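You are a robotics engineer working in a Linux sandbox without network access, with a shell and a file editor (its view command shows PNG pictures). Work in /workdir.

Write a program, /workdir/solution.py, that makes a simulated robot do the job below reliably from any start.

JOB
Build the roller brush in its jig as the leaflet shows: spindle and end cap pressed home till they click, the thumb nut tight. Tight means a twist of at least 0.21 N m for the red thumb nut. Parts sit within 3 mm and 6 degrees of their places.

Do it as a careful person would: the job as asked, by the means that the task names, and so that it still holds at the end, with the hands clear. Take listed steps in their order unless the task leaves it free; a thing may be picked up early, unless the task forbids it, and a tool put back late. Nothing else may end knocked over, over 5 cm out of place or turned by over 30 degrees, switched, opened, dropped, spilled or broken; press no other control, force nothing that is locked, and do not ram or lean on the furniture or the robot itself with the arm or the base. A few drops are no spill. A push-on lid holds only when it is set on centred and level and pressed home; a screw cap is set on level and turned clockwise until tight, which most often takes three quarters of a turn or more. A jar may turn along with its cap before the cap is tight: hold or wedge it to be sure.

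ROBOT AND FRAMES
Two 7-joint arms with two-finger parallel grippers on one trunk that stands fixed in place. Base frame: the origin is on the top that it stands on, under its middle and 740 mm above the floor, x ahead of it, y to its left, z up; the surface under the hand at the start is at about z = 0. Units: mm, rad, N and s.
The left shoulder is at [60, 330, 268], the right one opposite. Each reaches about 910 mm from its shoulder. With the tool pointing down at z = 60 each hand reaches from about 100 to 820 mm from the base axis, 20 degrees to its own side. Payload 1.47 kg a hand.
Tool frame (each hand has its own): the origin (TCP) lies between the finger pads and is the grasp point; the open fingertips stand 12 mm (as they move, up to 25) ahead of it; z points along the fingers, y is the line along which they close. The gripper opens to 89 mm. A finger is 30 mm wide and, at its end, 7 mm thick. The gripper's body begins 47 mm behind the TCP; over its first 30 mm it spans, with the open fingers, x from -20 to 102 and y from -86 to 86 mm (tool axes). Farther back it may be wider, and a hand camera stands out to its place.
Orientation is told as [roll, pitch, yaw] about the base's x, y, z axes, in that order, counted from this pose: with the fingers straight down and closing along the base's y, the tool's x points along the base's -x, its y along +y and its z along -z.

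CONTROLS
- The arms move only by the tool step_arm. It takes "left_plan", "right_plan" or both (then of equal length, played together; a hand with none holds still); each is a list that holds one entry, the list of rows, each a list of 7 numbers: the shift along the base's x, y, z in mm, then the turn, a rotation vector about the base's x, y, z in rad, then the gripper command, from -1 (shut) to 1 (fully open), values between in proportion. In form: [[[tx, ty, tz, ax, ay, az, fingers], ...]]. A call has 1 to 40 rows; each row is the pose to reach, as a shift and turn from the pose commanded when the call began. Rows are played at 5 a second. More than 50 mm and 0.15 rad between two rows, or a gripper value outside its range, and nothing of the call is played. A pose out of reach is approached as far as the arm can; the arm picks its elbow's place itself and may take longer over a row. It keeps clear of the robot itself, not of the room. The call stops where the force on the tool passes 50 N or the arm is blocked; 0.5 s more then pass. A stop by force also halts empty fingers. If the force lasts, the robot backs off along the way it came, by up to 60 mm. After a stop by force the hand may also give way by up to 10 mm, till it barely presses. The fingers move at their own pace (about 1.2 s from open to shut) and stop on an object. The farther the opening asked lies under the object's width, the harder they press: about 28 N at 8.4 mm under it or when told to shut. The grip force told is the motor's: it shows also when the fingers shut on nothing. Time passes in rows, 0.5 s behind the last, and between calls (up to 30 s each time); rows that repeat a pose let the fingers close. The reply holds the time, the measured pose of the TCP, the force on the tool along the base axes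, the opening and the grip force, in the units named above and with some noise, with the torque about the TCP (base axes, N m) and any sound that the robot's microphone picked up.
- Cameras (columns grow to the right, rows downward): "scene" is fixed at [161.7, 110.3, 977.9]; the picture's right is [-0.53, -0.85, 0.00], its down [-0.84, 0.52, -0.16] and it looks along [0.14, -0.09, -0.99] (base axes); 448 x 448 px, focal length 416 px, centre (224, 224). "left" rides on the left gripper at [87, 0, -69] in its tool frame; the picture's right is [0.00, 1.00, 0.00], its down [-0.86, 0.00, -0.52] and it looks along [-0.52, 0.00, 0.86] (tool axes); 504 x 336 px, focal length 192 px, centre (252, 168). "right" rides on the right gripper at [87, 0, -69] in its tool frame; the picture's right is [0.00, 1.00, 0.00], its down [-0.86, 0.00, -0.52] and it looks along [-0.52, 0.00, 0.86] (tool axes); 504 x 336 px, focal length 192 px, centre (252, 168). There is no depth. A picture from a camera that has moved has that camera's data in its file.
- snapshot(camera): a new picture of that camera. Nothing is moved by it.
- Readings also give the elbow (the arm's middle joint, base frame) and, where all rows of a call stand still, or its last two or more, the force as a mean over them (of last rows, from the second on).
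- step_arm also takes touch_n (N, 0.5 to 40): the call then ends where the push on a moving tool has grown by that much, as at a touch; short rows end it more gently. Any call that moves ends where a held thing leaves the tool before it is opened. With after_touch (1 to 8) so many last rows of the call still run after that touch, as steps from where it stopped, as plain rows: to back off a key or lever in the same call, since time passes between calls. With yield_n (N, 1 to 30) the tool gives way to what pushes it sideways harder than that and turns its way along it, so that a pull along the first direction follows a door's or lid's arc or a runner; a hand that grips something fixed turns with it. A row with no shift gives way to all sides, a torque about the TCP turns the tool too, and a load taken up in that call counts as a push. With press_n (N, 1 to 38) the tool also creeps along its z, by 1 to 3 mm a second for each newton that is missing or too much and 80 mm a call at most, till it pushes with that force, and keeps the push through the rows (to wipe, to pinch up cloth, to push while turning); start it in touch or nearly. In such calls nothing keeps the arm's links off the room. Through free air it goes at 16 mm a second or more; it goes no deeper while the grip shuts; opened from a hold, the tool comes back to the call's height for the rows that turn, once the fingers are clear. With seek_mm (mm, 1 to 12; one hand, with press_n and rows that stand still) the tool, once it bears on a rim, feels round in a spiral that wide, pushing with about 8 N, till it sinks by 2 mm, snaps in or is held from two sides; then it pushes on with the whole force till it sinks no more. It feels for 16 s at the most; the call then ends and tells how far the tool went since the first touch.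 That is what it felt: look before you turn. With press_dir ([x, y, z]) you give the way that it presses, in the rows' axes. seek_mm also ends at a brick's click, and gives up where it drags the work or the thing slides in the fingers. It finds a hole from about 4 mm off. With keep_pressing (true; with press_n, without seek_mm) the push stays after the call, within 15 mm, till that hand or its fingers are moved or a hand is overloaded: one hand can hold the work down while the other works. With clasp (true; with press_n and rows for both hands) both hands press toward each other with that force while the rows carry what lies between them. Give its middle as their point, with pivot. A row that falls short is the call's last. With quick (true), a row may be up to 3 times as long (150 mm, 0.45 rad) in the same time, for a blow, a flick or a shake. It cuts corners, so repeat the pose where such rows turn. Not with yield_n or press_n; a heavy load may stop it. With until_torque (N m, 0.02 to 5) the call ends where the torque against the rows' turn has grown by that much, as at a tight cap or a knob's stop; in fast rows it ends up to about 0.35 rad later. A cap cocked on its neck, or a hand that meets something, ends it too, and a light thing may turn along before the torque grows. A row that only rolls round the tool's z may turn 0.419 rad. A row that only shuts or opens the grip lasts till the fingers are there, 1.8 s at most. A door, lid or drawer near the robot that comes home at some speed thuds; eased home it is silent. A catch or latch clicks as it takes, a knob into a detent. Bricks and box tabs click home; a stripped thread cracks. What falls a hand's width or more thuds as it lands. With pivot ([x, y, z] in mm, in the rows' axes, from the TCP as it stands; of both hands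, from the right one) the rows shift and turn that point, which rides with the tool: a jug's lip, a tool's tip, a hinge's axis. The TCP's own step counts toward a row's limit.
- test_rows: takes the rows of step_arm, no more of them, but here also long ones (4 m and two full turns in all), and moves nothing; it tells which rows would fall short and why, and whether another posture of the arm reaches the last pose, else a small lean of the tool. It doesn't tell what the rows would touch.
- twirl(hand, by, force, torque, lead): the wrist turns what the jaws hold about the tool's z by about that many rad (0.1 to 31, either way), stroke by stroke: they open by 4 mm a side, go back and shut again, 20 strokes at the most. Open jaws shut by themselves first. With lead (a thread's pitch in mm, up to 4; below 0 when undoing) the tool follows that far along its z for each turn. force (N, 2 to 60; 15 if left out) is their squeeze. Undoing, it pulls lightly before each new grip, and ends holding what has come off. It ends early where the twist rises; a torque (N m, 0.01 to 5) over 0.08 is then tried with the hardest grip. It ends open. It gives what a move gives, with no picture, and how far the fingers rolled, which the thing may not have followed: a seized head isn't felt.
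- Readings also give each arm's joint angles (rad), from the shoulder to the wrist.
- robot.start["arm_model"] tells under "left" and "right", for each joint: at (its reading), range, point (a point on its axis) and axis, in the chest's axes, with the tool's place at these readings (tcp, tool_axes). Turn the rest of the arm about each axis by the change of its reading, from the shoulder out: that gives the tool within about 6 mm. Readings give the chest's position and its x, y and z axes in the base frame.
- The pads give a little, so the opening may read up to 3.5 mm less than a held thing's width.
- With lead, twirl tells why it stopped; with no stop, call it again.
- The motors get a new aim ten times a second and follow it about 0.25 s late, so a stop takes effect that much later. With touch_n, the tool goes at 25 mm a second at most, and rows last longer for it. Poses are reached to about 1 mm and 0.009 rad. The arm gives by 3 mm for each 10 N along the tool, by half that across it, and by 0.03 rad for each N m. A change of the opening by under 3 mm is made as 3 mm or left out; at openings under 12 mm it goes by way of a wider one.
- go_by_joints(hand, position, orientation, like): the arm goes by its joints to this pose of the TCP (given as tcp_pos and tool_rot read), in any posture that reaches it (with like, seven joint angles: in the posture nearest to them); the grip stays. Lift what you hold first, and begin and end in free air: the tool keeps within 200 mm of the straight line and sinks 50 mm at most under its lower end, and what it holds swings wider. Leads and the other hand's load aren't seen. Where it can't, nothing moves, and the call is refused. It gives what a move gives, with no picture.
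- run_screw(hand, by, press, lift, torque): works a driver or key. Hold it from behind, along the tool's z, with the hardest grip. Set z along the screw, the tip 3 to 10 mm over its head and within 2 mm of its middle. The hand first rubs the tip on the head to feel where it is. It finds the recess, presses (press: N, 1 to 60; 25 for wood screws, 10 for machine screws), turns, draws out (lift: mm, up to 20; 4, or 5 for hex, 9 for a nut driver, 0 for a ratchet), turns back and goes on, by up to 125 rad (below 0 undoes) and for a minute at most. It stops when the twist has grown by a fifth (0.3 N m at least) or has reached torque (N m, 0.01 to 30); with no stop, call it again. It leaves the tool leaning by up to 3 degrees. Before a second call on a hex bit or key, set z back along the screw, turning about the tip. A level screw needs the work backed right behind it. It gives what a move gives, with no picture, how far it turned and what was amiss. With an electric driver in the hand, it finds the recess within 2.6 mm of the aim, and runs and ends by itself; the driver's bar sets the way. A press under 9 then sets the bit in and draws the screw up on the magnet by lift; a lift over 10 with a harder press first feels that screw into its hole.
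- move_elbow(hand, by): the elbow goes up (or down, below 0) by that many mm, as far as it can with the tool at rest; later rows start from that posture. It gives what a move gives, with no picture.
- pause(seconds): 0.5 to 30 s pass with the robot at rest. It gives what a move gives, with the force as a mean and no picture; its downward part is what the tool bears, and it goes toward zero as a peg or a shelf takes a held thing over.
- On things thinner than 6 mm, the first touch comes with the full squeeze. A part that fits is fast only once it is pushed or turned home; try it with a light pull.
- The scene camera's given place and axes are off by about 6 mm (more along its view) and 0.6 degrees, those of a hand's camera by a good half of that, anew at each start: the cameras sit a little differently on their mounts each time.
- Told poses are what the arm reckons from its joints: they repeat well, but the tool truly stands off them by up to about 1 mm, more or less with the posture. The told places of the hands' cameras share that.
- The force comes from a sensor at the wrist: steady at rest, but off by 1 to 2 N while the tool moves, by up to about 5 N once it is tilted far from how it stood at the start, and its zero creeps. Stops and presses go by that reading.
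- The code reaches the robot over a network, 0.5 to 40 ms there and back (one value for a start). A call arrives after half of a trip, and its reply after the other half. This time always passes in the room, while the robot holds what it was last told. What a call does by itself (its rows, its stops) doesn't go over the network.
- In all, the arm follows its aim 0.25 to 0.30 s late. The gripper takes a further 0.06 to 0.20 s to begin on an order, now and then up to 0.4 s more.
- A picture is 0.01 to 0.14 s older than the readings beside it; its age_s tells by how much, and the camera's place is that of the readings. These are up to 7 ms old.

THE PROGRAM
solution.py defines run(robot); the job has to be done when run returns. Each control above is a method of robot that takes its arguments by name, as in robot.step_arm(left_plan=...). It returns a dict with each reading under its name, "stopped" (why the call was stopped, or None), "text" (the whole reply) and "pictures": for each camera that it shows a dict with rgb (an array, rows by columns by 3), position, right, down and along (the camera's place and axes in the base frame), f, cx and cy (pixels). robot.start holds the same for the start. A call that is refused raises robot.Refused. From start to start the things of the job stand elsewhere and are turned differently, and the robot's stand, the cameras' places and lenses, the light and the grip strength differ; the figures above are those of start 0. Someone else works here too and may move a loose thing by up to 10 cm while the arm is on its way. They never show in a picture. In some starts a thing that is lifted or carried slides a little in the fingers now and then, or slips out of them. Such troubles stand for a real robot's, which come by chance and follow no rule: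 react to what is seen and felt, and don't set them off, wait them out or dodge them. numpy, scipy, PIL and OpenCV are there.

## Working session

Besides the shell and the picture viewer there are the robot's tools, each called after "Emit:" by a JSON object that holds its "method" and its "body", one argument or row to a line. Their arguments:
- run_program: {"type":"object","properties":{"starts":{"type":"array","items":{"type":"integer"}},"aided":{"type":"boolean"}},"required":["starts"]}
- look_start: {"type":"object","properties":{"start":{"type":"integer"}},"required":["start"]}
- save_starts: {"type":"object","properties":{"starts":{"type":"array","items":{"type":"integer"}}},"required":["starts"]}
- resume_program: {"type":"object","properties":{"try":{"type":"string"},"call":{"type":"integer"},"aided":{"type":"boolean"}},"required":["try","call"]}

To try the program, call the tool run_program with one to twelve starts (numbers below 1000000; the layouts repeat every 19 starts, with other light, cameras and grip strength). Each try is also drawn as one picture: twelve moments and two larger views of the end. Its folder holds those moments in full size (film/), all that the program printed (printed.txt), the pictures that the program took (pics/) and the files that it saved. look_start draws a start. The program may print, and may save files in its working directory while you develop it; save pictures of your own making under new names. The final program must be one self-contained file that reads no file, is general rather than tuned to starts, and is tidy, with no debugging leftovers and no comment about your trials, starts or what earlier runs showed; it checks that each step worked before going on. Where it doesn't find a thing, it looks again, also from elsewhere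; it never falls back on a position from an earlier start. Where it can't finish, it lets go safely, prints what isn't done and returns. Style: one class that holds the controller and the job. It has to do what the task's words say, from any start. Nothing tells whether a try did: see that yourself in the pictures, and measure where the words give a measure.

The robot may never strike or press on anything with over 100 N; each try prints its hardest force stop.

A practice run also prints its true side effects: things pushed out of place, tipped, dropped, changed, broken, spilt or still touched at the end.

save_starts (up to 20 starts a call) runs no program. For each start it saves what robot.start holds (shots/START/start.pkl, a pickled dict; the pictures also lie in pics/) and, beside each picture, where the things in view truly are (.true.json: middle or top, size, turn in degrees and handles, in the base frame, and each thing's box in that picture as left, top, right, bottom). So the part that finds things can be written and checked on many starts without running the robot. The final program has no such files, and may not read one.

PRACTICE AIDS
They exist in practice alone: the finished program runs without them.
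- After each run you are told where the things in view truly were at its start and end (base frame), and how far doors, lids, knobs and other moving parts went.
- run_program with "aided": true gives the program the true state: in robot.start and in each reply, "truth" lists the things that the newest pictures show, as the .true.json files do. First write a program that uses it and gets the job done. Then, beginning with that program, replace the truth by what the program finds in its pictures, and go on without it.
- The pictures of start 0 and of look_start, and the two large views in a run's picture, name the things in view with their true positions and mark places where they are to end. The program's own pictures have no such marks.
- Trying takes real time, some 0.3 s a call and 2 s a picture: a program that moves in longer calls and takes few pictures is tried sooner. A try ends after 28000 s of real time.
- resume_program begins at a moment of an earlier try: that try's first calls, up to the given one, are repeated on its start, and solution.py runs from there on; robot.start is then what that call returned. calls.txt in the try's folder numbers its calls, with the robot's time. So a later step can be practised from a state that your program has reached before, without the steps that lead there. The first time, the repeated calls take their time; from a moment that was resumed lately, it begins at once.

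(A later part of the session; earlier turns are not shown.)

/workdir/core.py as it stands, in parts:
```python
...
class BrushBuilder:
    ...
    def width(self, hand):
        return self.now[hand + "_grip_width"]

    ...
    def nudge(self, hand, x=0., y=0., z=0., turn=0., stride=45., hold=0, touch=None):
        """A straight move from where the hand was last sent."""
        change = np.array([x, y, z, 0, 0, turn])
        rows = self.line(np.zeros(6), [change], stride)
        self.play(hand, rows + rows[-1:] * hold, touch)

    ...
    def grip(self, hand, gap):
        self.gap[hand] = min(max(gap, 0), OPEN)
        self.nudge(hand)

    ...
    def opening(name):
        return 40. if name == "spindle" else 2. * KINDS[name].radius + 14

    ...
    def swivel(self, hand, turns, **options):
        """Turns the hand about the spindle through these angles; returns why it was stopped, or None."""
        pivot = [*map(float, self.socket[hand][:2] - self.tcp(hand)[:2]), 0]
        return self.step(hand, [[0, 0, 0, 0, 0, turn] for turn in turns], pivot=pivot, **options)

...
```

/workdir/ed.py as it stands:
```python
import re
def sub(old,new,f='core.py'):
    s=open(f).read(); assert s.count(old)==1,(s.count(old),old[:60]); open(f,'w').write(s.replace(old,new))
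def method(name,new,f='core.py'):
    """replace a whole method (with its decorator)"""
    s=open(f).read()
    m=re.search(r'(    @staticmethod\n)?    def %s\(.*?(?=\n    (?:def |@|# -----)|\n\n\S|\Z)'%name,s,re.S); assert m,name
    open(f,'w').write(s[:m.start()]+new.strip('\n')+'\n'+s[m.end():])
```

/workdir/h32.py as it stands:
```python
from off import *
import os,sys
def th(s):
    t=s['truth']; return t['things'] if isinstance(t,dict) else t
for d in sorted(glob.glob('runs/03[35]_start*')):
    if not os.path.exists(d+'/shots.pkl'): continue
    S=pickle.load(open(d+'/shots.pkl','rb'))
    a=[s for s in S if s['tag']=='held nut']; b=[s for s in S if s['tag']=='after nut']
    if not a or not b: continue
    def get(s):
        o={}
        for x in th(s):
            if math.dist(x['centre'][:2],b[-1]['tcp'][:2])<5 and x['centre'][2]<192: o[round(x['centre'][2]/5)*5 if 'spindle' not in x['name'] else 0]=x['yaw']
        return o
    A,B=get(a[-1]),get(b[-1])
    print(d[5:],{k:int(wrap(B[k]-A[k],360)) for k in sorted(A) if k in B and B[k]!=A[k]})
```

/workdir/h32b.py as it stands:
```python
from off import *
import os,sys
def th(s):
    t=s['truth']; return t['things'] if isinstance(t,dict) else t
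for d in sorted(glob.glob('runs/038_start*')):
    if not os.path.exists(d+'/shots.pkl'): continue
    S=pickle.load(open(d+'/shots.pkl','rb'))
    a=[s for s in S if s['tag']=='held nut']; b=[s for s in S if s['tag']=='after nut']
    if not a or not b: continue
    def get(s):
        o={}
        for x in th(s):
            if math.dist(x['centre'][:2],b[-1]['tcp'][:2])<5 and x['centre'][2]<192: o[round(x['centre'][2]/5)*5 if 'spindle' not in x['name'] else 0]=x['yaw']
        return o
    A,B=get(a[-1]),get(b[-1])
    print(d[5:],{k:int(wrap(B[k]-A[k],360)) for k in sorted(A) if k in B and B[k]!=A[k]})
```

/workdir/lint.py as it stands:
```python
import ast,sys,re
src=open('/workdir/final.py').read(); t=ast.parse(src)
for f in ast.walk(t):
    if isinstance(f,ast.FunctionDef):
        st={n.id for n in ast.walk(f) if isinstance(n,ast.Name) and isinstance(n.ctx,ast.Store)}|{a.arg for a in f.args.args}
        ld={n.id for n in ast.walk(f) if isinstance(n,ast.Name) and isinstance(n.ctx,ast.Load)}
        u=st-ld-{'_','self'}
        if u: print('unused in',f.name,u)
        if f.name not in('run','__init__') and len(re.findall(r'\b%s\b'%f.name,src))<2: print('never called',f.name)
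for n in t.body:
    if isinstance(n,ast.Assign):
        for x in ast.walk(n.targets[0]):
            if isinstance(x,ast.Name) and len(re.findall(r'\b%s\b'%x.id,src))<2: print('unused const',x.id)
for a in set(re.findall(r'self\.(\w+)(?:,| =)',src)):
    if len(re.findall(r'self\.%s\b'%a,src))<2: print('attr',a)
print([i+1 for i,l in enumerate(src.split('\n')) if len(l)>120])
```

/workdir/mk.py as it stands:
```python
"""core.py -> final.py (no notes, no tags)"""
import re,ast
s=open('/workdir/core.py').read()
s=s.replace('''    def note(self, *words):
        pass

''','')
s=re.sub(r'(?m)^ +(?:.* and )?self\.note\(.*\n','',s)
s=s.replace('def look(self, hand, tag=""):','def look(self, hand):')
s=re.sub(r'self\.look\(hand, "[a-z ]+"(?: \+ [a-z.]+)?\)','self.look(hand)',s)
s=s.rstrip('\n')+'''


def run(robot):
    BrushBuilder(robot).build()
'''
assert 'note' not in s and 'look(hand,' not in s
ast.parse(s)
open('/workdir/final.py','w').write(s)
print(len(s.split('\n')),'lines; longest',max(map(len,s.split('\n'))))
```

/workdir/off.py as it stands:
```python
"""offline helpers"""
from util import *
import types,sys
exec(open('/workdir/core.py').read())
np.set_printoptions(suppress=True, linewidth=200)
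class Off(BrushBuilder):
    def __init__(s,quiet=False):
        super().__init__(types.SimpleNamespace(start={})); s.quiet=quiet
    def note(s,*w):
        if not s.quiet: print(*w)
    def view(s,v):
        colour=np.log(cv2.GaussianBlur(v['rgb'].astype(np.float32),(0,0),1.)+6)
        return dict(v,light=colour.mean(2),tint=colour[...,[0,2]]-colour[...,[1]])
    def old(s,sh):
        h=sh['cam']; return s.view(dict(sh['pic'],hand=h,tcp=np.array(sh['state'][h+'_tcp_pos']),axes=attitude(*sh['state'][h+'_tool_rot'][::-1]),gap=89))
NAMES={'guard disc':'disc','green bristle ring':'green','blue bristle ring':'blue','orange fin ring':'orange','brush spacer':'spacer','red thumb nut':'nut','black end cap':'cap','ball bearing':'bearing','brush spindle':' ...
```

Emit:
{"method": "run_program", "body": {
  "starts": [95,96,99,106,108,109,101,103],
  "aided": true
}}

```text
start 95: the program ran to its end; ended at 898 s after 461 calls; force stops 0; side effects: none; picture: runs/038_start95/film.png
truly, at the start (base frame, mm): guard disc middle [509.0, 32.0, 4.0], turned -91.0 degrees; green bristle ring middle [210.0, -161.0, 10.0], turned 121.0 degrees; brush spacer middle [122.0, 50.0, 5.0], turned 31.0 degrees; blue bristle ring middle [432.0, -9.0, 10.0], turned 158.0 degrees; brush spacer middle [226.0, -298.0, 5.0], turned 105.0 degrees; orange fin ring middle [118.0, 208.0, 10.0], turned -170.0 degrees; brush spacer middle [267.0, 118.0, 5.0], turned -105.0 degrees; blue bristle ring middle [427.0, 127.0, 10.0], turned 174.0 degrees; brush spacer middle [510.0, -108.0, 5.0], turned -174.0 degrees; green bristle ring middle [320.0, 286.0, 10.0], turned 32.0 degrees; guard disc middle [274.0, 17.0, 4.0], turned 4.0 degrees; ball bearing middle [381.0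, -149.0, 40.0], turned -103.0 degrees; brush spindle middle [367.0, -207.0, 112.0], turned -103.0 degrees; red thumb nut middle [270.0, -84.0, 6.0], turned 127.0 degrees; black end cap middle [131.0, -209.0, 10.0], turned 52.0 degrees; spindle block middle [373.0, -183.0, 21.0], turned -103.0 degrees
truly, at the end (base frame, mm): guard disc middle [360.0, 10.0, 187.0], turned -110.0 degrees; green bristle ring middle [360.0, 10.0, 53.0], turned 149.0 degrees; brush spacer middle [360.0, 10.0, 128.0], turned 63.0 degrees; blue bristle ring middle [360.0, 10.0, 83.0], turned 151.0 degrees; brush spacer middle [360.0, 10.0, 158.0], turned 162.0 degrees; orange fin ring middle [360.0, 10.0, 113.0], turned -150.0 degrees; brush spacer middle [360.0, 10.0, 68.0], turned -96.0 degrees; blue bristle ring middle [360.0, 10.0, 143.0], turned 150.0 degrees; brush spacer middle [360.0, 10.0, 98.0], turned -116.0 degrees; green bristle ring middle [360.0, 10.0, 173.0], turned 30.0 degrees; guard disc middle [360.0, 11.0, 39.0], turned -3.0 degrees; red thumb nut middle [360.0, 10.0, 197.0], turned 103.0 degrees; black end cap middle [360.0, 10.0, 215.0], turned 32.0 degrees; dip tube middle [408.0, -350.0, 71.0], turned -90.0 degrees; blue bottle middle [340.0, -440.0, 61.0], turned -90.0 degrees; green bottle middle [420.0, -440.0, 61.0], turned -90.0 degrees
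The brush is built.

start 96: the program ran to its end; ended at 837 s after 456 calls; force stops 0; side effects: none; picture: runs/038_start96/film.png
truly, at the start (base frame, mm): guard disc middle [269.0, 216.0, 4.0], turned 66.0 degrees; green bristle ring middle [37.0, 203.0, 10.0], turned -142.0 degrees; brush spacer middle [445.0, -161.0, 5.0], turned 17.0 degrees; blue bristle ring middle [185.0, 312.0, 10.0], turned -96.0 degrees; brush spacer middle [155.0, 224.0, 5.0], turned 139.0 degrees; orange fin ring middle [396.0, 195.0, 10.0], turned -1.0 degrees; brush spacer middle [233.0, 36.0, 5.0], turned -124.0 degrees; blue bristle ring middle [391.0, 401.0, 10.0], turned 94.0 degrees; brush spacer middle [264.0, -81.0, 5.0], turned -117.0 degrees; green bristle ring middle [303.0, 372.0, 10.0], turned -11.0 degrees; guard disc middle [416.0, 54.0, 4.0], turned 47.0 degrees; ball bearing middle [353.0, -33.0, 40.0], turned -92.0 degrees; brush spindle middle [350.0, -93.0, 112.0], turned -92.0 degrees; black end cap middle [205.0, -51.0, 10.0], turned 79.0 degrees; roller brush leaflet middle [600.0, 32.0, 133.0], turned -93.0 degrees; dip tube middle [472.0, -250.0, 71.0], turned -90.0 degrees
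truly, at the end (base frame, mm): guard disc middle [310.0, 110.0, 39.0], turned 43.0 degrees; green bristle ring middle [310.0, 110.0, 173.0], turned -30.0 degrees; brush spacer middle [310.0, 110.0, 158.0], turned 94.0 degrees; blue bristle ring middle [310.0, 110.0, 83.0], turned -90.0 degrees; brush spacer middle [310.0, 110.0, 128.0], turned 152.0 degrees; orange fin ring middle [310.0, 110.0, 113.0], turned 30.0 degrees; brush spacer middle [310.0, 110.0, 68.0], turned -120.0 degrees; blue bristle ring middle [310.0, 110.0, 143.0], turned 90.0 degrees; brush spacer middle [310.0, 109.0, 98.0], turned -116.0 degrees; green bristle ring middle [310.0, 110.0, 53.0], turned -30.0 degrees; guard disc middle [310.0, 110.0, 187.0], turned 40.0 degrees; ball bearing middle [310.0, 110.0, 206.0], turned -94.0 degrees; brush spindle middle [310.0, 110.0, 114.0], turned -90.0 degrees; red thumb nut middle [310.0, 110.0, 197.0], turned -23.0 degrees; black end cap middle [310.0, 110.0, 215.0], turned 67.0 degrees; green bottle middle [370.0, -340.0, 61.0], turned -90.0 degrees
Setback: the fingers didn't close on the spacer.
The brush is built.

start 99: the program ran to its end; ended at 968 s after 528 calls; force stops 0; side effects: none; picture: runs/038_start99/film.png
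truly, at the start (base frame, mm): guard disc middle [391.0, 324.0, 4.0], turned -33.0 degrees; green bristle ring middle [61.0, 76.0, 10.0], turned 180.0 degrees; brush spacer middle [154.0, 193.0, 5.0], turned -177.0 degrees; blue bristle ring middle [201.0, 483.0, 10.0], turned 49.0 degrees; brush spacer middle [210.0, 291.0, 5.0], turned -19.0 degrees; orange fin ring middle [480.0, 431.0, 10.0], turned -157.0 degrees; brush spacer middle [79.0, 170.0, 5.0], turned 149.0 degrees; blue bristle ring middle [172.0, 87.0, 10.0], turned 93.0 degrees; brush spacer middle [132.0, 0.0, 5.0], turned -4.0 degrees; green bristle ring middle [217.0, 392.0, 10.0], turned -31.0 degrees; guard disc middle [343.0, 74.0, 4.0], turned -11.0 degrees; ball bearing middle [323.0, -23.0, 40.0], turned -93.0 degrees; brush spindle middle [320.0, -83.0, 112.0], turned -93.0 degrees; red thumb nut middle [371.0, 199.0, 6.0], turned 30.0 degrees; black end cap middle [314.0, 159.0, 10.0], turned -91.0 degrees; dip tube middle [422.0, -200.0, 71.0], turned -90.0 degrees
truly, at the end (base frame, mm): guard disc middle [260.0, 160.0, 187.0], turned -34.0 degrees; green bristle ring middle [260.0, 160.0, 53.0], turned -150.0 degrees; blue bristle ring middle [260.0, 160.0, 143.0], turned 30.0 degrees; orange fin ring middle [260.0, 160.0, 113.0], turned -150.0 degrees; blue bristle ring middle [260.0, 160.0, 83.0], turned 91.0 degrees; green bristle ring middle [260.0, 160.0, 173.0], turned -91.0 degrees; guard disc middle [260.0, 160.0, 39.0], turned -13.0 degrees; red thumb nut middle [260.0, 160.0, 197.0], turned -1.0 degrees; black end cap middle [260.0, 160.0, 215.0], turned -58.0 degrees; sprayer leaflet middle [569.0, -500.0, 133.0], turned -90.0 degrees; green bottle middle [320.0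, -290.0, 61.0], turned -90.0 degrees; yellow bottle middle [400.0, -290.0, 61.0], turned -90.0 degrees; blue bottle middle [240.0, -290.0, 61.0], turned -90.0 degrees; dip tube middle [308.0, -200.0, 71.0], turned -90.0 degrees; dip tube middle [365.0, -200.0, 71.0], turned -90.0 degrees; blue neck ring middle [155.0, -404.0, 5.0], turned -90.0 degrees
Setback: the green slipped out of the fingers.
Setback: the spacer slipped out of the fingers.
The brush is built.

start 106: the program ran to its end; ended at 996 s after 559 calls; force stops 0; side effects: none; picture: runs/038_start106/film.png
truly, at the start (base frame, mm): guard disc middle [400.0, 60.0, 4.0], turned 79.0 degrees; green bristle ring middle [324.0, 281.0, 10.0], turned 65.0 degrees; brush spacer middle [261.0, -142.0, 5.0], turned -36.0 degrees; orange fin ring middle [327.0, 423.0, 10.0], turned -7.0 degrees; brush spacer middle [434.0, -236.0, 5.0], turned -82.0 degrees; blue bristle ring middle [218.0, 109.0, 10.0], turned 123.0 degrees; green bristle ring middle [359.0, 173.0, 10.0], turned 173.0 degrees; guard disc middle [327.0, -63.0, 4.0], turned -24.0 degrees; ball bearing middle [420.0, -105.0, 40.0], turned -90.0 degrees; brush spindle middle [420.0, -165.0, 112.0], turned -90.0 degrees; red thumb nut middle [206.0, -169.0, 6.0], turned -149.0 degrees; black end cap middle [321.0, -189.0, 10.0], turned -84.0 degrees; dip tube middle [358.0, -300.0, 71.0], turned -90.0 degrees; dip tube middle [415.0, -300.0, 71.0], turned -90.0 degrees; roller brush leaflet middle [604.0, 26.0, 133.0], turned -92.0 degrees; dip tube middle [472.0, -300.0, 71.0], turned -90.0 degrees
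truly, at the end (base frame, mm): guard disc middle [310.0, 60.0, 39.0], turned 110.0 degrees; green bristle ring middle [310.0, 60.0, 173.0], turned 88.0 degrees; brush spacer middle [310.0, 60.0, 158.0], turned 42.0 degrees; blue bristle ring middle [310.0, 60.0, 143.0], turned 89.0 degrees; brush spacer middle [310.0, 60.0, 98.0], turned -28.0 degrees; orange fin ring middle [310.0, 60.0, 113.0], turned -31.0 degrees; brush spacer middle [310.0, 60.0, 128.0], turned 8.0 degrees; blue bristle ring middle [310.0, 60.0, 83.0], turned 149.0 degrees; brush spacer middle [310.0, 60.0, 68.0], turned -29.0 degrees; green bristle ring middle [310.0, 60.0, 53.0], turned 150.0 degrees; guard disc middle [310.0, 60.0, 187.0], turned -25.0 degrees; ball bearing middle [310.0, 60.0, 206.0], turned -93.0 degrees; brush spindle middle [310.0, 60.0, 114.0], turned -90.0 degrees; red thumb nut middle [310.0, 60.0, 197.0], turned 138.0 degrees; black end cap middle [310.0, 60.0, 215.0], turned -84.0 degrees; green bottle middle [370.0, -390.0, 61.0], turned -90.0 degrees
Setback: the spacer slipped out of the fingers.
Setback: the spacer slipped out of the fingers.
Setback: the fingers didn't close on the green.
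Setback: the nut slipped out of the fingers.
The brush is built.

start 108: the program ran to its end; ended at 832 s after 445 calls; force stops 0; side effects: none; picture: runs/038_start108/film.png
truly, at the start (base frame, mm): guard disc middle [442.0, 136.0, 4.0], turned -135.0 degrees; brush spacer middle [425.0, -233.0, 5.0], turned 87.0 degrees; blue bristle ring middle [306.0, 145.0, 10.0], turned 8.0 degrees; brush spacer middle [233.0, -30.0, 5.0], turned -4.0 degrees; orange fin ring middle [351.0, 51.0, 10.0], turned 146.0 degrees; brush spacer middle [480.0, 5.0, 5.0], turned 84.0 degrees; blue bristle ring middle [209.0, -200.0, 10.0], turned -3.0 degrees; green bristle ring middle [272.0, 300.0, 10.0], turned -51.0 degrees; guard disc middle [316.0, -146.0, 4.0], turned 158.0 degrees; ball bearing middle [409.0, -77.0, 40.0], turned -70.0 degrees; brush spindle middle [429.0, -133.0, 112.0], turned -70.0 degrees; red thumb nut middle [181.0, -342.0, 6.0], turned -150.0 degrees; black end cap middle [443.0, -322.0, 10.0], turned 109.0 degrees; spindle block middle [421.0, -110.0, 21.0], turned -70.0 degrees; roller brush leaflet middle [620.0, -37.0, 133.0], turned -90.0 degrees; dip tube middle [358.0, -400.0, 71.0], turned -90.0 degrees
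truly, at the end (base frame, mm): guard disc middle [310.0, -40.0, 187.0], turned -136.0 degrees; green bristle ring middle [310.0, -40.0, 53.0], turned -90.0 degrees; brush spacer middle [310.0, -40.0, 128.0], turned 100.0 degrees; blue bristle ring middle [310.0, -40.0, 83.0], turned 30.0 degrees; brush spacer middle [310.0, -40.0, 68.0], turned -2.0 degrees; orange fin ring middle [310.0, -40.0, 113.0], turned 149.0 degrees; brush spacer middle [310.0, -40.0, 98.0], turned 67.0 degrees; blue bristle ring middle [310.0, -40.0, 143.0], turned 30.0 degrees; brush spacer middle [310.0, -40.0, 158.0], turned 100.0 degrees; green bristle ring middle [310.0, -40.0, 173.0], turned -30.0 degrees; guard disc middle [310.0, -40.0, 39.0], turned 146.0 degrees; ball bearing middle [310.0, -40.0, 206.0], turned -97.0 degrees; brush spindle middle [310.0, -40.0, 114.0], turned -90.0 degrees; red thumb nut middle [310.0, -40.0, 197.0], turned -122.0 degrees; black end cap middle [310.0, -40.0, 215.0], turned 113.0 degrees; dip tube middle [358.0, -400.0, 71.0], turned -90.0 degrees
The brush is built.

start 109: the program ran to its end; ended at 825 s after 455 calls; force stops 0; side effects: none; picture: runs/038_start109/film.png
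truly, at the start (base frame, mm): guard disc middle [143.0, 619.0, 4.0], turned -66.0 degrees; green bristle ring middle [174.0, 439.0, 10.0], turned -109.0 degrees; blue bristle ring middle [385.0, 421.0, 10.0], turned 134.0 degrees; brush spacer middle [476.0, 274.0, 5.0], turned 102.0 degrees; orange fin ring middle [270.0, 496.0, 10.0], turned 81.0 degrees; brush spacer middle [231.0, 206.0, 5.0], turned 20.0 degrees; blue bristle ring middle [481.0, 382.0, 10.0], turned -69.0 degrees; brush spacer middle [493.0, 210.0, 5.0], turned 106.0 degrees; green bristle ring middle [551.0, 604.0, 10.0], turned -111.0 degrees; guard disc middle [429.0, 577.0, 4.0], turned 109.0 degrees; ball bearing middle [361.0, 108.0, 40.0], turned -103.0 degrees; brush spindle middle [348.0, 50.0, 112.0], turned -103.0 degrees; red thumb nut middle [182.0, 212.0, 6.0], turned -2.0 degrees; black end cap middle [261.0, 342.0, 10.0], turned 24.0 degrees; dip tube middle [465.0, -50.0, 71.0], turned -90.0 degrees; dip tube middle [408.0, -50.0, 71.0], turned -90.0 degrees
truly, at the end (base frame, mm): guard disc middle [360.0, 310.0, 187.0], turned -66.0 degrees; green bristle ring middle [360.0, 310.0, 53.0], turned -90.0 degrees; brush spacer middle [360.0, 310.0, 158.0], turned -10.0 degrees; blue bristle ring middle [360.0, 310.0, 83.0], turned 149.0 degrees; brush spacer middle [360.0, 310.0, 68.0], turned 104.0 degrees; orange fin ring middle [360.0, 310.0, 113.0], turned 90.0 degrees; brush spacer middle [360.0, 310.0, 128.0], turned 64.0 degrees; blue bristle ring middle [360.0, 310.0, 143.0], turned -150.0 degrees; brush spacer middle [360.0, 310.0, 98.0], turned 129.0 degrees; green bristle ring middle [360.0, 310.0, 173.0], turned -91.0 degrees; guard disc middle [360.0,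 310.0, 39.0], turned 134.0 degrees; red thumb nut middle [360.0, 310.0, 197.0], turned 6.0 degrees; black end cap middle [360.0, 310.0, 215.0], turned 9.0 degrees; peg board middle [410.0, -595.0, 26.0], turned -90.0 degrees; sprayer leaflet middle [669.0, -350.0, 133.0], turned -90.0 degrees; roller brush leaflet middle [652.0, 318.0, 133.0], turned -93.0 degrees
Setback: the fingers didn't close on the spacer.
The brush is built.

start 101: the program ran to its end; ended at 758 s after 383 calls; force stops 0; side effects: none; picture: runs/038_start101/film.png
truly, at the start (base frame, mm): guard disc middle [453.0, 392.0, 4.0], turned -74.0 degrees; green bristle ring middle [317.0, -4.0, 10.0], turned -34.0 degrees; brush spacer middle [416.0, 58.0, 5.0], turned 162.0 degrees; blue bristle ring middle [331.0, 327.0, 10.0], turned -3.0 degrees; brush spacer middle [335.0, -111.0, 5.0], turned -5.0 degrees; brush spacer middle [251.0, -194.0, 5.0], turned 163.0 degrees; blue bristle ring middle [334.0, 243.0, 10.0], turned 4.0 degrees; brush spacer middle [168.0, -19.0, 5.0], turned -120.0 degrees; green bristle ring middle [426.0, 287.0, 10.0], turned -34.0 degrees; guard disc middle [429.0, 155.0, 4.0], turned 54.0 degrees; ball bearing middle [478.0, -57.0, 40.0], turned -90.0 degrees; brush spindle middle [478.0, -117.0, 112.0], turned -90.0 degrees; red thumb nut middle [396.0, -47.0, 6.0], turned 85.0 degrees; black end cap middle [484.0, 78.0, 10.0], turned 34.0 degrees; dip tube middle [465.0, -250.0, 71.0], turned -90.0 degrees; dip tube middle [408.0, -250.0, 71.0], turned -90.0 degrees
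truly, at the end (base frame, mm): guard disc middle [360.0, 110.0, 187.0], turned -74.0 degrees; green bristle ring middle [360.0, 110.0, 53.0], turned -30.0 degrees; brush spacer middle [359.0, 110.0, 68.0], turned 153.0 degrees; blue bristle ring middle [360.0, 110.0, 143.0], turned -30.0 degrees; brush spacer middle [360.0, 110.0, 98.0], turned 0.0 degrees; orange fin ring middle [360.0, 110.0, 113.0], turned 30.0 degrees; brush spacer middle [360.0, 110.0, 158.0], turned -174.0 degrees; blue bristle ring middle [360.0, 110.0, 83.0], turned 30.0 degrees; brush spacer middle [360.0, 110.0, 128.0], turned -105.0 degrees; green bristle ring middle [360.0, 110.0, 173.0], turned -30.0 degrees; guard disc middle [360.0, 110.0, 39.0], turned 67.0 degrees; red thumb nut middle [360.0, 110.0, 197.0], turned 45.0 degrees; black end cap middle [360.0, 110.0, 215.0], turned 38.0 degrees; blue bottle middle [340.0, -340.0, 61.0], turned -90.0 degrees; green bottle middle [420.0, -340.0, 61.0], turned -90.0 degrees; blue neck ring middle [255.0, -454.0, 5.0], turned -90.0 degrees
The brush is built.

start 103: the program ran to its end; ended at 881 s after 471 calls; force stops 0; side effects: none; picture: runs/038_start103/film.png
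truly, at the start (base frame, mm): guard disc middle [443.0, 387.0, 4.0], turned 178.0 degrees; green bristle ring middle [120.0, 142.0, 10.0], turned 145.0 degrees; brush spacer middle [117.0, -59.0, 5.0], turned -113.0 degrees; blue bristle ring middle [253.0, 220.0, 10.0], turned 80.0 degrees; brush spacer middle [381.0, 21.0, 5.0], turned 70.0 degrees; orange fin ring middle [338.0, 95.0, 10.0], turned -90.0 degrees; brush spacer middle [423.0, 169.0, 5.0], turned -32.0 degrees; blue bristle ring middle [125.0, 242.0, 10.0], turned -26.0 degrees; brush spacer middle [237.0, 58.0, 5.0], turned 119.0 degrees; green bristle ring middle [304.0, 351.0, 10.0], turned 87.0 degrees; guard disc middle [499.0, 228.0, 4.0], turned -78.0 degrees; ball bearing middle [480.0, 52.0, 40.0], turned -83.0 degrees; brush spindle middle [488.0, -8.0, 112.0], turned -83.0 degrees; red thumb nut middle [513.0, 127.0, 6.0], turned 54.0 degrees; black end cap middle [420.0, 269.0, 10.0], turned 151.0 degrees; dip tube middle [465.0, -150.0, 71.0], turned -90.0 degrees
truly, at the end (base frame, mm): guard disc middle [360.0, 210.0, 187.0], turned -179.0 degrees; green bristle ring middle [360.0, 210.0, 173.0], turned 148.0 degrees; brush spacer middle [360.0, 210.0, 158.0], turned -138.0 degrees; blue bristle ring middle [360.0, 210.0, 83.0], turned 88.0 degrees; brush spacer middle [360.0, 210.0, 98.0], turned 73.0 degrees; orange fin ring middle [360.0, 210.0, 113.0], turned -91.0 degrees; brush spacer middle [360.0, 210.0, 68.0], turned 0.0 degrees; blue bristle ring middle [360.0, 210.0, 143.0], turned -31.0 degrees; brush spacer middle [360.0, 210.0, 128.0], turned 143.0 degrees; green bristle ring middle [360.0, 210.0, 53.0], turned 89.0 degrees; guard disc middle [360.0, 210.0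, 39.0], turned -46.0 degrees; red thumb nut middle [360.0, 210.0, 197.0], turned 36.0 degrees; black end cap middle [360.0, 210.0, 215.0], turned 136.0 degrees; blue neck ring middle [255.0, -354.0, 5.0], turned -90.0 degrees; blue bottle middle [340.0, -240.0, 61.0], turned -90.0 degrees; peg board middle [410.0, -695.0, 26.0], turned -90.0 degrees
Setback: the disc slipped out of the fingers.
The brush is built.
```

```bash
cd /workdir; for s in 95 96 99 106 108 109 101 103; do echo "== $s $(grep -E ' (end|middle) ' runs/038_start$s/log.txt | awk '{printf "%s ", $3; if($2=="middle") printf "| "}')"; done; grep -h " grip " runs/038_start*/log.txt | awk '{print $3}' | sort -n | sed -n '1p;$p'; grep -h " in \[" runs/038_start*/log.txt | cut -c8-60 | sort | sed -n '1,2p;$p'; python3 - <<'E'
import re
s=open('/workdir/h32.py').read().replace("runs/03[35]_start*","runs/038_start*"); open('/workdir/h32b.py','w').write(s)
E
python3 h32b.py; for s in 99 106 103; do echo == $s; grep -B4 -A1 "SETBACK.*slipped" runs/038_start$s/log.txt | cut -c1-210; done
```

```text
== 95 6.7 -7.8 -0.7 | 7.7 -7.5 0.1 | 6.7 -8.5 -0.8 | 12.6 -2.7 5.0 | 7.9 -7.3 0.5 | 
== 96 3.2 -12.0 -4.4 | 6.7 -8.4 -1.1 | 2.4 -12.7 -5.1 | 9.8 -5.4 2.3 | 7.9 -7.4 0.5 | 
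== 99 10.6 -4.6 3.0 | 7.8 -7.3 0.2 | 8.3 -6.8 0.9 | 8.3 -6.9 0.6 | 7.9 -7.2 0.1 | 
== 106 7.6 -7.7 -0.1 | 7.0 -8.1 -0.6 | 6.7 -8.5 -1.1 | 8.5 -6.6 1.1 | 5.5 -9.6 -2.2 | 
== 108 13.9 -1.5 6.2 | 8.5 -6.6 0.7 | 9.2 -5.9 1.8 | 11.1 -4.0 3.4 | 7.2 -7.9 -0.3 | 
== 109 6.3 -8.8 -1.2 | 7.5 -7.4 -0.1 | 5.0 -10.1 -2.8 | 7.2 -7.9 -0.4 | 8.2 -6.8 0.8 | 
== 101 9.2 -5.3 1.5 | 0.4 -15.0 -7.1 | 9.4 -5.7 1.9 | 7.3 -7.7 -0.3 | 7.0 -8.0 -0.3 | 
== 103 7.6 -7.5 -0.0 | 8.8 -6.3 1.1 | 7.6 -7.5 -0.0 | 7.9 -7.2 0.1 | 5.7 -9.3 -2.1 | 
50.4
52.8
in [ 0.   0.8 -0. ] [ 0.1 -0.6  0.9]
in [ 0.1  0.4 -0.6] [ 1.2 -0.6 -0.9]
in [0.7 0.1 0.2] [-0.1  0.8 -0.5]
038_start101 {}
038_start103 {85: -1, 185: -1}
038_start106 {40: -1, 85: -1, 100: -1, 115: -1, 185: -2}
038_start108 {115: -1}
038_start109 {}
038_start95 {}
038_start96 {}
038_start99 {}
== 99
 182.2 gripped green 52.8 [12.7   0.7  28.24] [58.3  73.   30.9  -2.04 -0.36]
 182.2 plan right [211.71  19.36  30.25  -0.36  -0.36] turn 1.5 room 13.3 cost 5.9
 182.2 aside [210.  20.   0.]
 184.7 stopped stopped in row 7 (right hand): the held thing left the tool; the commanded pose is now the measured  [ 73.  100.9 245.3] [0.0, -0.2, -0.2] [0.01, 0.01, 0.01]
 184.7 SETBACK the green slipped out of the fingers
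 184.7 TEXT 9.9 | right_grasp_force: 0.1 | right_joint angles: [-1.103, -0.162, 2.529, 1.798, 0.201, 1.555, 0.279] | right_elbow: [45.9, -236.0, 550.0] | right joints allow a turn about the tool's z of: [2.793,
--
 303.2 gripped spacer 29.1 [10.73 -0.36 28.44] [152.8  193.1   30.4    1.43  -0.36]
 303.2 plan left [309.29 259.37  30.59   3.87  -0.36] turn 4.1 room 22.4 cost 7.0
 303.2 aside [310. 260.   0.]
 306.8 stopped stopped in row 11 (left hand): the held thing left the tool; the commanded pose is now the measured  [190.4 174.2 290.4] [1.0, -0.7, -0.4] [0.09, 0.16, 0.02]
 306.8 SETBACK the spacer slipped out of the fingers
 306.8 TEXT sp_force: 0.1 | right_joint angles: [-0.216, -0.56, -0.25, 2.213, -0.129, 1.477, -2.358] | right_elbow: [-53.0, -317.9, 543.1] | left joints allow a turn about the tool's z of: [4.538, -4.014] | che
== 106
 346.6 gripped spacer 29.9 [-15.89  -0.47  26.37] [ 432.9 -228.5   29.8   -4.6    0.8]
 346.6 plan right [ 306.29 -133.58   30.11   -4.19    0.8 ] turn 4.9 room 12.1 cost 7.1
 346.6 aside [ 310. -140.    0.]
 351.7 stopped stopped in row 16 (right hand): the held thing left the tool; the commanded pose is now the measured [274.7 -76.9 202. ] [0.1, -0.3, 0.0] [0.03, 0.01, 0.02]
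 351.7 SETBACK the spacer slipped out of the fingers
 351.7 TEXT _force: 0.1 | right_joint angles: [-1.253, 0.031, 2.527, 2.243, -0.571, 1.552, 2.534] | right_elbow: [78.0, -289.1, 562.0] | right joints allow a turn about the tool's z of: [0.524, -5.585] | chest 
--
 498.6 gripped spacer 29.9 [15.77  0.55 27.75] [  67.7  -238.5    31.9    -1.61   -0.55]
 498.6 plan right [ 129.77 -119.98   31.07   -0.1    -0.55] turn 1.3 room 13.5 cost 7.3
 498.6 aside [ 130. -120.    0.]
 503.4 stopped stopped in row 17 (right hand): the held thing left the tool; the commanded pose is now the measured [  79.3 -132.   290.2] [-0.2, 0.1, -0.2] [-0.03, -0.04, -0.01]
 503.4 SETBACK the spacer slipped out of the fingers
 503.4 TEXT _force: 0.2 | right_joint angles: [1.368, -0.798, 0.421, 2.505, -0.175, 1.667, -1.061] | right_elbow: [4.0, -498.0, 507.0] | right joints allow a turn about the tool's z of: [5.411, -2.967] | chest 
--
 685.8 spots nut [(0.73, [210.0, -168.0])]
 685.8 fit [ 206.79 -167.85] off [-3.21 -0.35] r 4.02 yaw 60.0 score 0.91 res 0.104
 689.9 gripped nut 27.5 [-0.46 -0.96 27.  ] [ 206.5  -166.8    27.     -0.11    0.  ]
 692.4 stopped stopped in row 11 (left hand): the held thing left the tool; the commanded pose is now the measured  [297.8  11.8 291.1] [0.2, -0.7, 0.4] [0.09, 0.03, -0.01]
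 692.4 SETBACK the nut slipped out of the fingers
 692.4 TEXT  0.0 | right_joint angles: [0.18, -0.644, -0.517, 2.199, -0.302, 1.527, -2.173] | right_elbow: [-72.0, -381.1, 530.1] | left joints allow a turn about the tool's z of: [0.873, -4.887] | chest positi
== 103
 547.1 spots disc [(0.94, [442.0, 388.0])]
 547.1 fit [442.63 386.29] off [ 0.13 -1.21] r 7.42 yaw 0.0 score 1.08 res 0.185
 552.1 gripped disc 52.8 [ 0.87  0.15 23.9 ] [443.   387.1   23.9    1.32   0.  ]
 554.4 stopped stopped in row 10 (left hand): the held thing left the tool; the commanded pose is now the measured  [403.4 276.3 290.3] [0.2, 0.3, 0.4] [-0.02, 0.05, -0.01]
 554.4 SETBACK the disc slipped out of the fingers
 554.4 TEXT p_force: 0.0 | right_joint angles: [-0.236, -0.56, -0.239, 2.217, -0.126, 1.471, -2.374] | right_elbow: [-52.0, -315.9, 543.0] | left joints allow a turn about the tool's z of: [2.618, -4.887] | che
```

```bash
cd /workdir; python3 mk.py; python3 lint.py; cp core.py old/core_039.py; cp final.py solution.py; grep -n -A48 "def swivel" final.py; tail -62 final.py
```

```text
1124 lines; longest 120
[]
889:    def swivel(self, hand, turns, **options):
890-        """Turns the hand about the spindle through these angles; returns why it was stopped, or None."""
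891-        pivot = [*map(float, self.socket[hand][:2] - self.tcp(hand)[:2]), 0]
892-        return self.step(hand, [[0, 0, 0, 0, 0, turn] for turn in turns], pivot=pivot, **options)
893-
894-    def plan_reach_in(self, name):
895-        """A hand and a pose in which it leans past the spindle to the top ring, with room to swivel."""
896-        place = np.r_[self.jig[:2], self.stack_top + 2]
897-        points, choices = self.obstacles(place), []
898-        for cost, hand, pose, _ in self.grasps(name, place, self.socket, (RING_LEAN,)):
899-            pose[:2] += self.socket[hand][:2] - place[:2]
900-            swept = (pose + [0, 0, 0, turn, 0] for turn in (-.3, 0, .3))
901-            room = min(self.clearance(hand, each, self.opening(name), points) for each in swept)
902-            if .6 < self.turn_at(hand, pose, pose[3]) < TAU - .6:
903-                choices.append((cost, hand, pose, room))
904-        plan = self.reachable(choices, 5) or self.reachable(choices, 1)
905-        if plan is None:
906-            raise Setback(f"no hand reaches the {name} on the spindle")
907-        return plan
908-
909-    def square_ring(self, name):
910-        """Turns the top ring to both ends of its play on the hexagon, and then to the middle."""
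911-        hand, pose = self.plan_reach_in(name)
912-        self.misses.append((hand, pose))
913-        self.gap[hand] = self.opening(name)
914-        self.travel(hand, self.backed(pose, 90))
915-        self.nudge(hand, *(pose[:3] - self.tcp(hand)), touch=6)
916-        if self.tcp(hand)[2] > pose[2] + 3:
917-            raise Setback(f"the {hand} hand didn't get down to the {name} on the spindle")
918-        self.grip(hand, 2 * KINDS[name].radius - 12)
919-        self.nudge(hand, z=1)
920-        ends = []
921-        for way in (1, -1):
922-            if self.swivel(hand, way * .014 * np.arange(1, 26), until_torque=.1):
923-                ends.append(self.pose(hand)[3])
924-        middle = np.mean(ends) if len(ends) == 2 else pose[3]
925-        self.swivel(hand, np.linspace(0, middle - self.pose(hand)[3], 5)[1:])
926-        self.nudge(hand, z=-1)
927-        self.grip(hand, self.opening(name))
928-        self.go(hand, self.backed(self.pose(hand), 90))
929-        if len(ends) < 2 or ends[0] - ends[1] < .17:
930-            raise Setback(f"the play of the {name} wasn't felt")
931-        self.misses.pop()
932-
933-    def stand_spindle(self, hand):
934-        """Lowers the held spindle into the hole under it and presses it down, tapping round about where it misses.
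935-
936-        The first push also takes back what the spindle may have slid in the fingers.
937-        """
    def recover(self, name):
        """Clears up after a setback; tells whether the part has come to its place all the same."""
        hand = self.active
        over_jig = hand in self.socket and math.dist(self.tcp(hand)[:2], self.socket[hand][:2]) < 12
        dropped_there = over_jig and not self.holding and name in STACK + ["bearing"]
        self.let_go()
        if dropped_there and self.shows(hand, name, self.seat(name)):
            return True
        if self.socket:
            self.survey()
        return False

    def persist(self, name):
        """Mounts the next part, clearing up and trying again after a setback; tells whether that worked."""
        for attempt in range(6):
            try:
                if not (attempt and self.recover(name)):
                    if not self.socket:
                        self.find_jig()
                    self.mount_part(name)
                return True
            except (Setback, self.robot.Refused) as setback:
                print(f"Setback: {setback}.")
        return False

    def true_up(self, name):
        """Squares a ring to the spindle's flats, as it may have twisted while it slid down."""
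        for attempt in range(3):
            try:
                if attempt:
                    self.let_go()
                    self.survey()
                return self.square_ring(name)
            except (Setback, self.robot.Refused) as setback:
                print(f"Setback: {setback}.")
        self.withdraw()
        print(f"The {name} ring is on the spindle, but not squared to its flats.")

    def withdraw(self):
        """Takes the hands clear; a part for which no other place is found is set down under the hand."""
        for attempt in range(3):
            try:
                if attempt == 2 and self.holding:
                    self.nudge(self.active, z=-self.tcp(self.active)[2], touch=4)
                    self.release(self.active)
                return self.let_go()
            except (Setback, self.robot.Refused) as setback:
                print(f"Setback: {setback}.")

    def build(self):
        while self.todo and self.persist(self.todo[0]):
            name = self.todo.pop(0)
            if KINDS[name].sides:
                self.true_up(name)
            self.stack_top += KINDS[name].height * (name != "spindle")
            self.fitter = None
        self.withdraw()
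        print(f"Not done. Still to be fitted: {', '.join(self.todo)}." if self.todo else "The brush is built.")


def run(robot):
    BrushBuilder(robot).build()
```

```bash
cd /workdir; cat > e8.py <<'E'
from ed import *
sub('''            if self.swivel(hand, way * .014 * np.arange(1, 26), until_torque=.1):
''','''            if "torque" in (self.swivel(hand, way * .014 * np.arange(1, 26), until_torque=.1) or ""):
''')
sub('''        self.nudge(hand, z=-1)
        self.grip(hand, self.opening(name))
''','''        self.nudge(hand, z=-1)
        felt = len(ends) == 2 and ends[0] - ends[1] > .17 and self.width(hand) > self.gap[hand] + 6
        self.grip(hand, self.opening(name))
''')
sub('''        if len(ends) < 2 or ends[0] - ends[1] < .17:
''','''        if not felt:
''')
E
python3 e8.py; python3 mk.py; python3 lint.py; cp core.py old/core_039.py; cp final.py solution.py; grep -h "stopped" runs/038_start95/log.txt | grep -c "the torque grew"
```

```text
1125 lines; longest 120
[]
10
```

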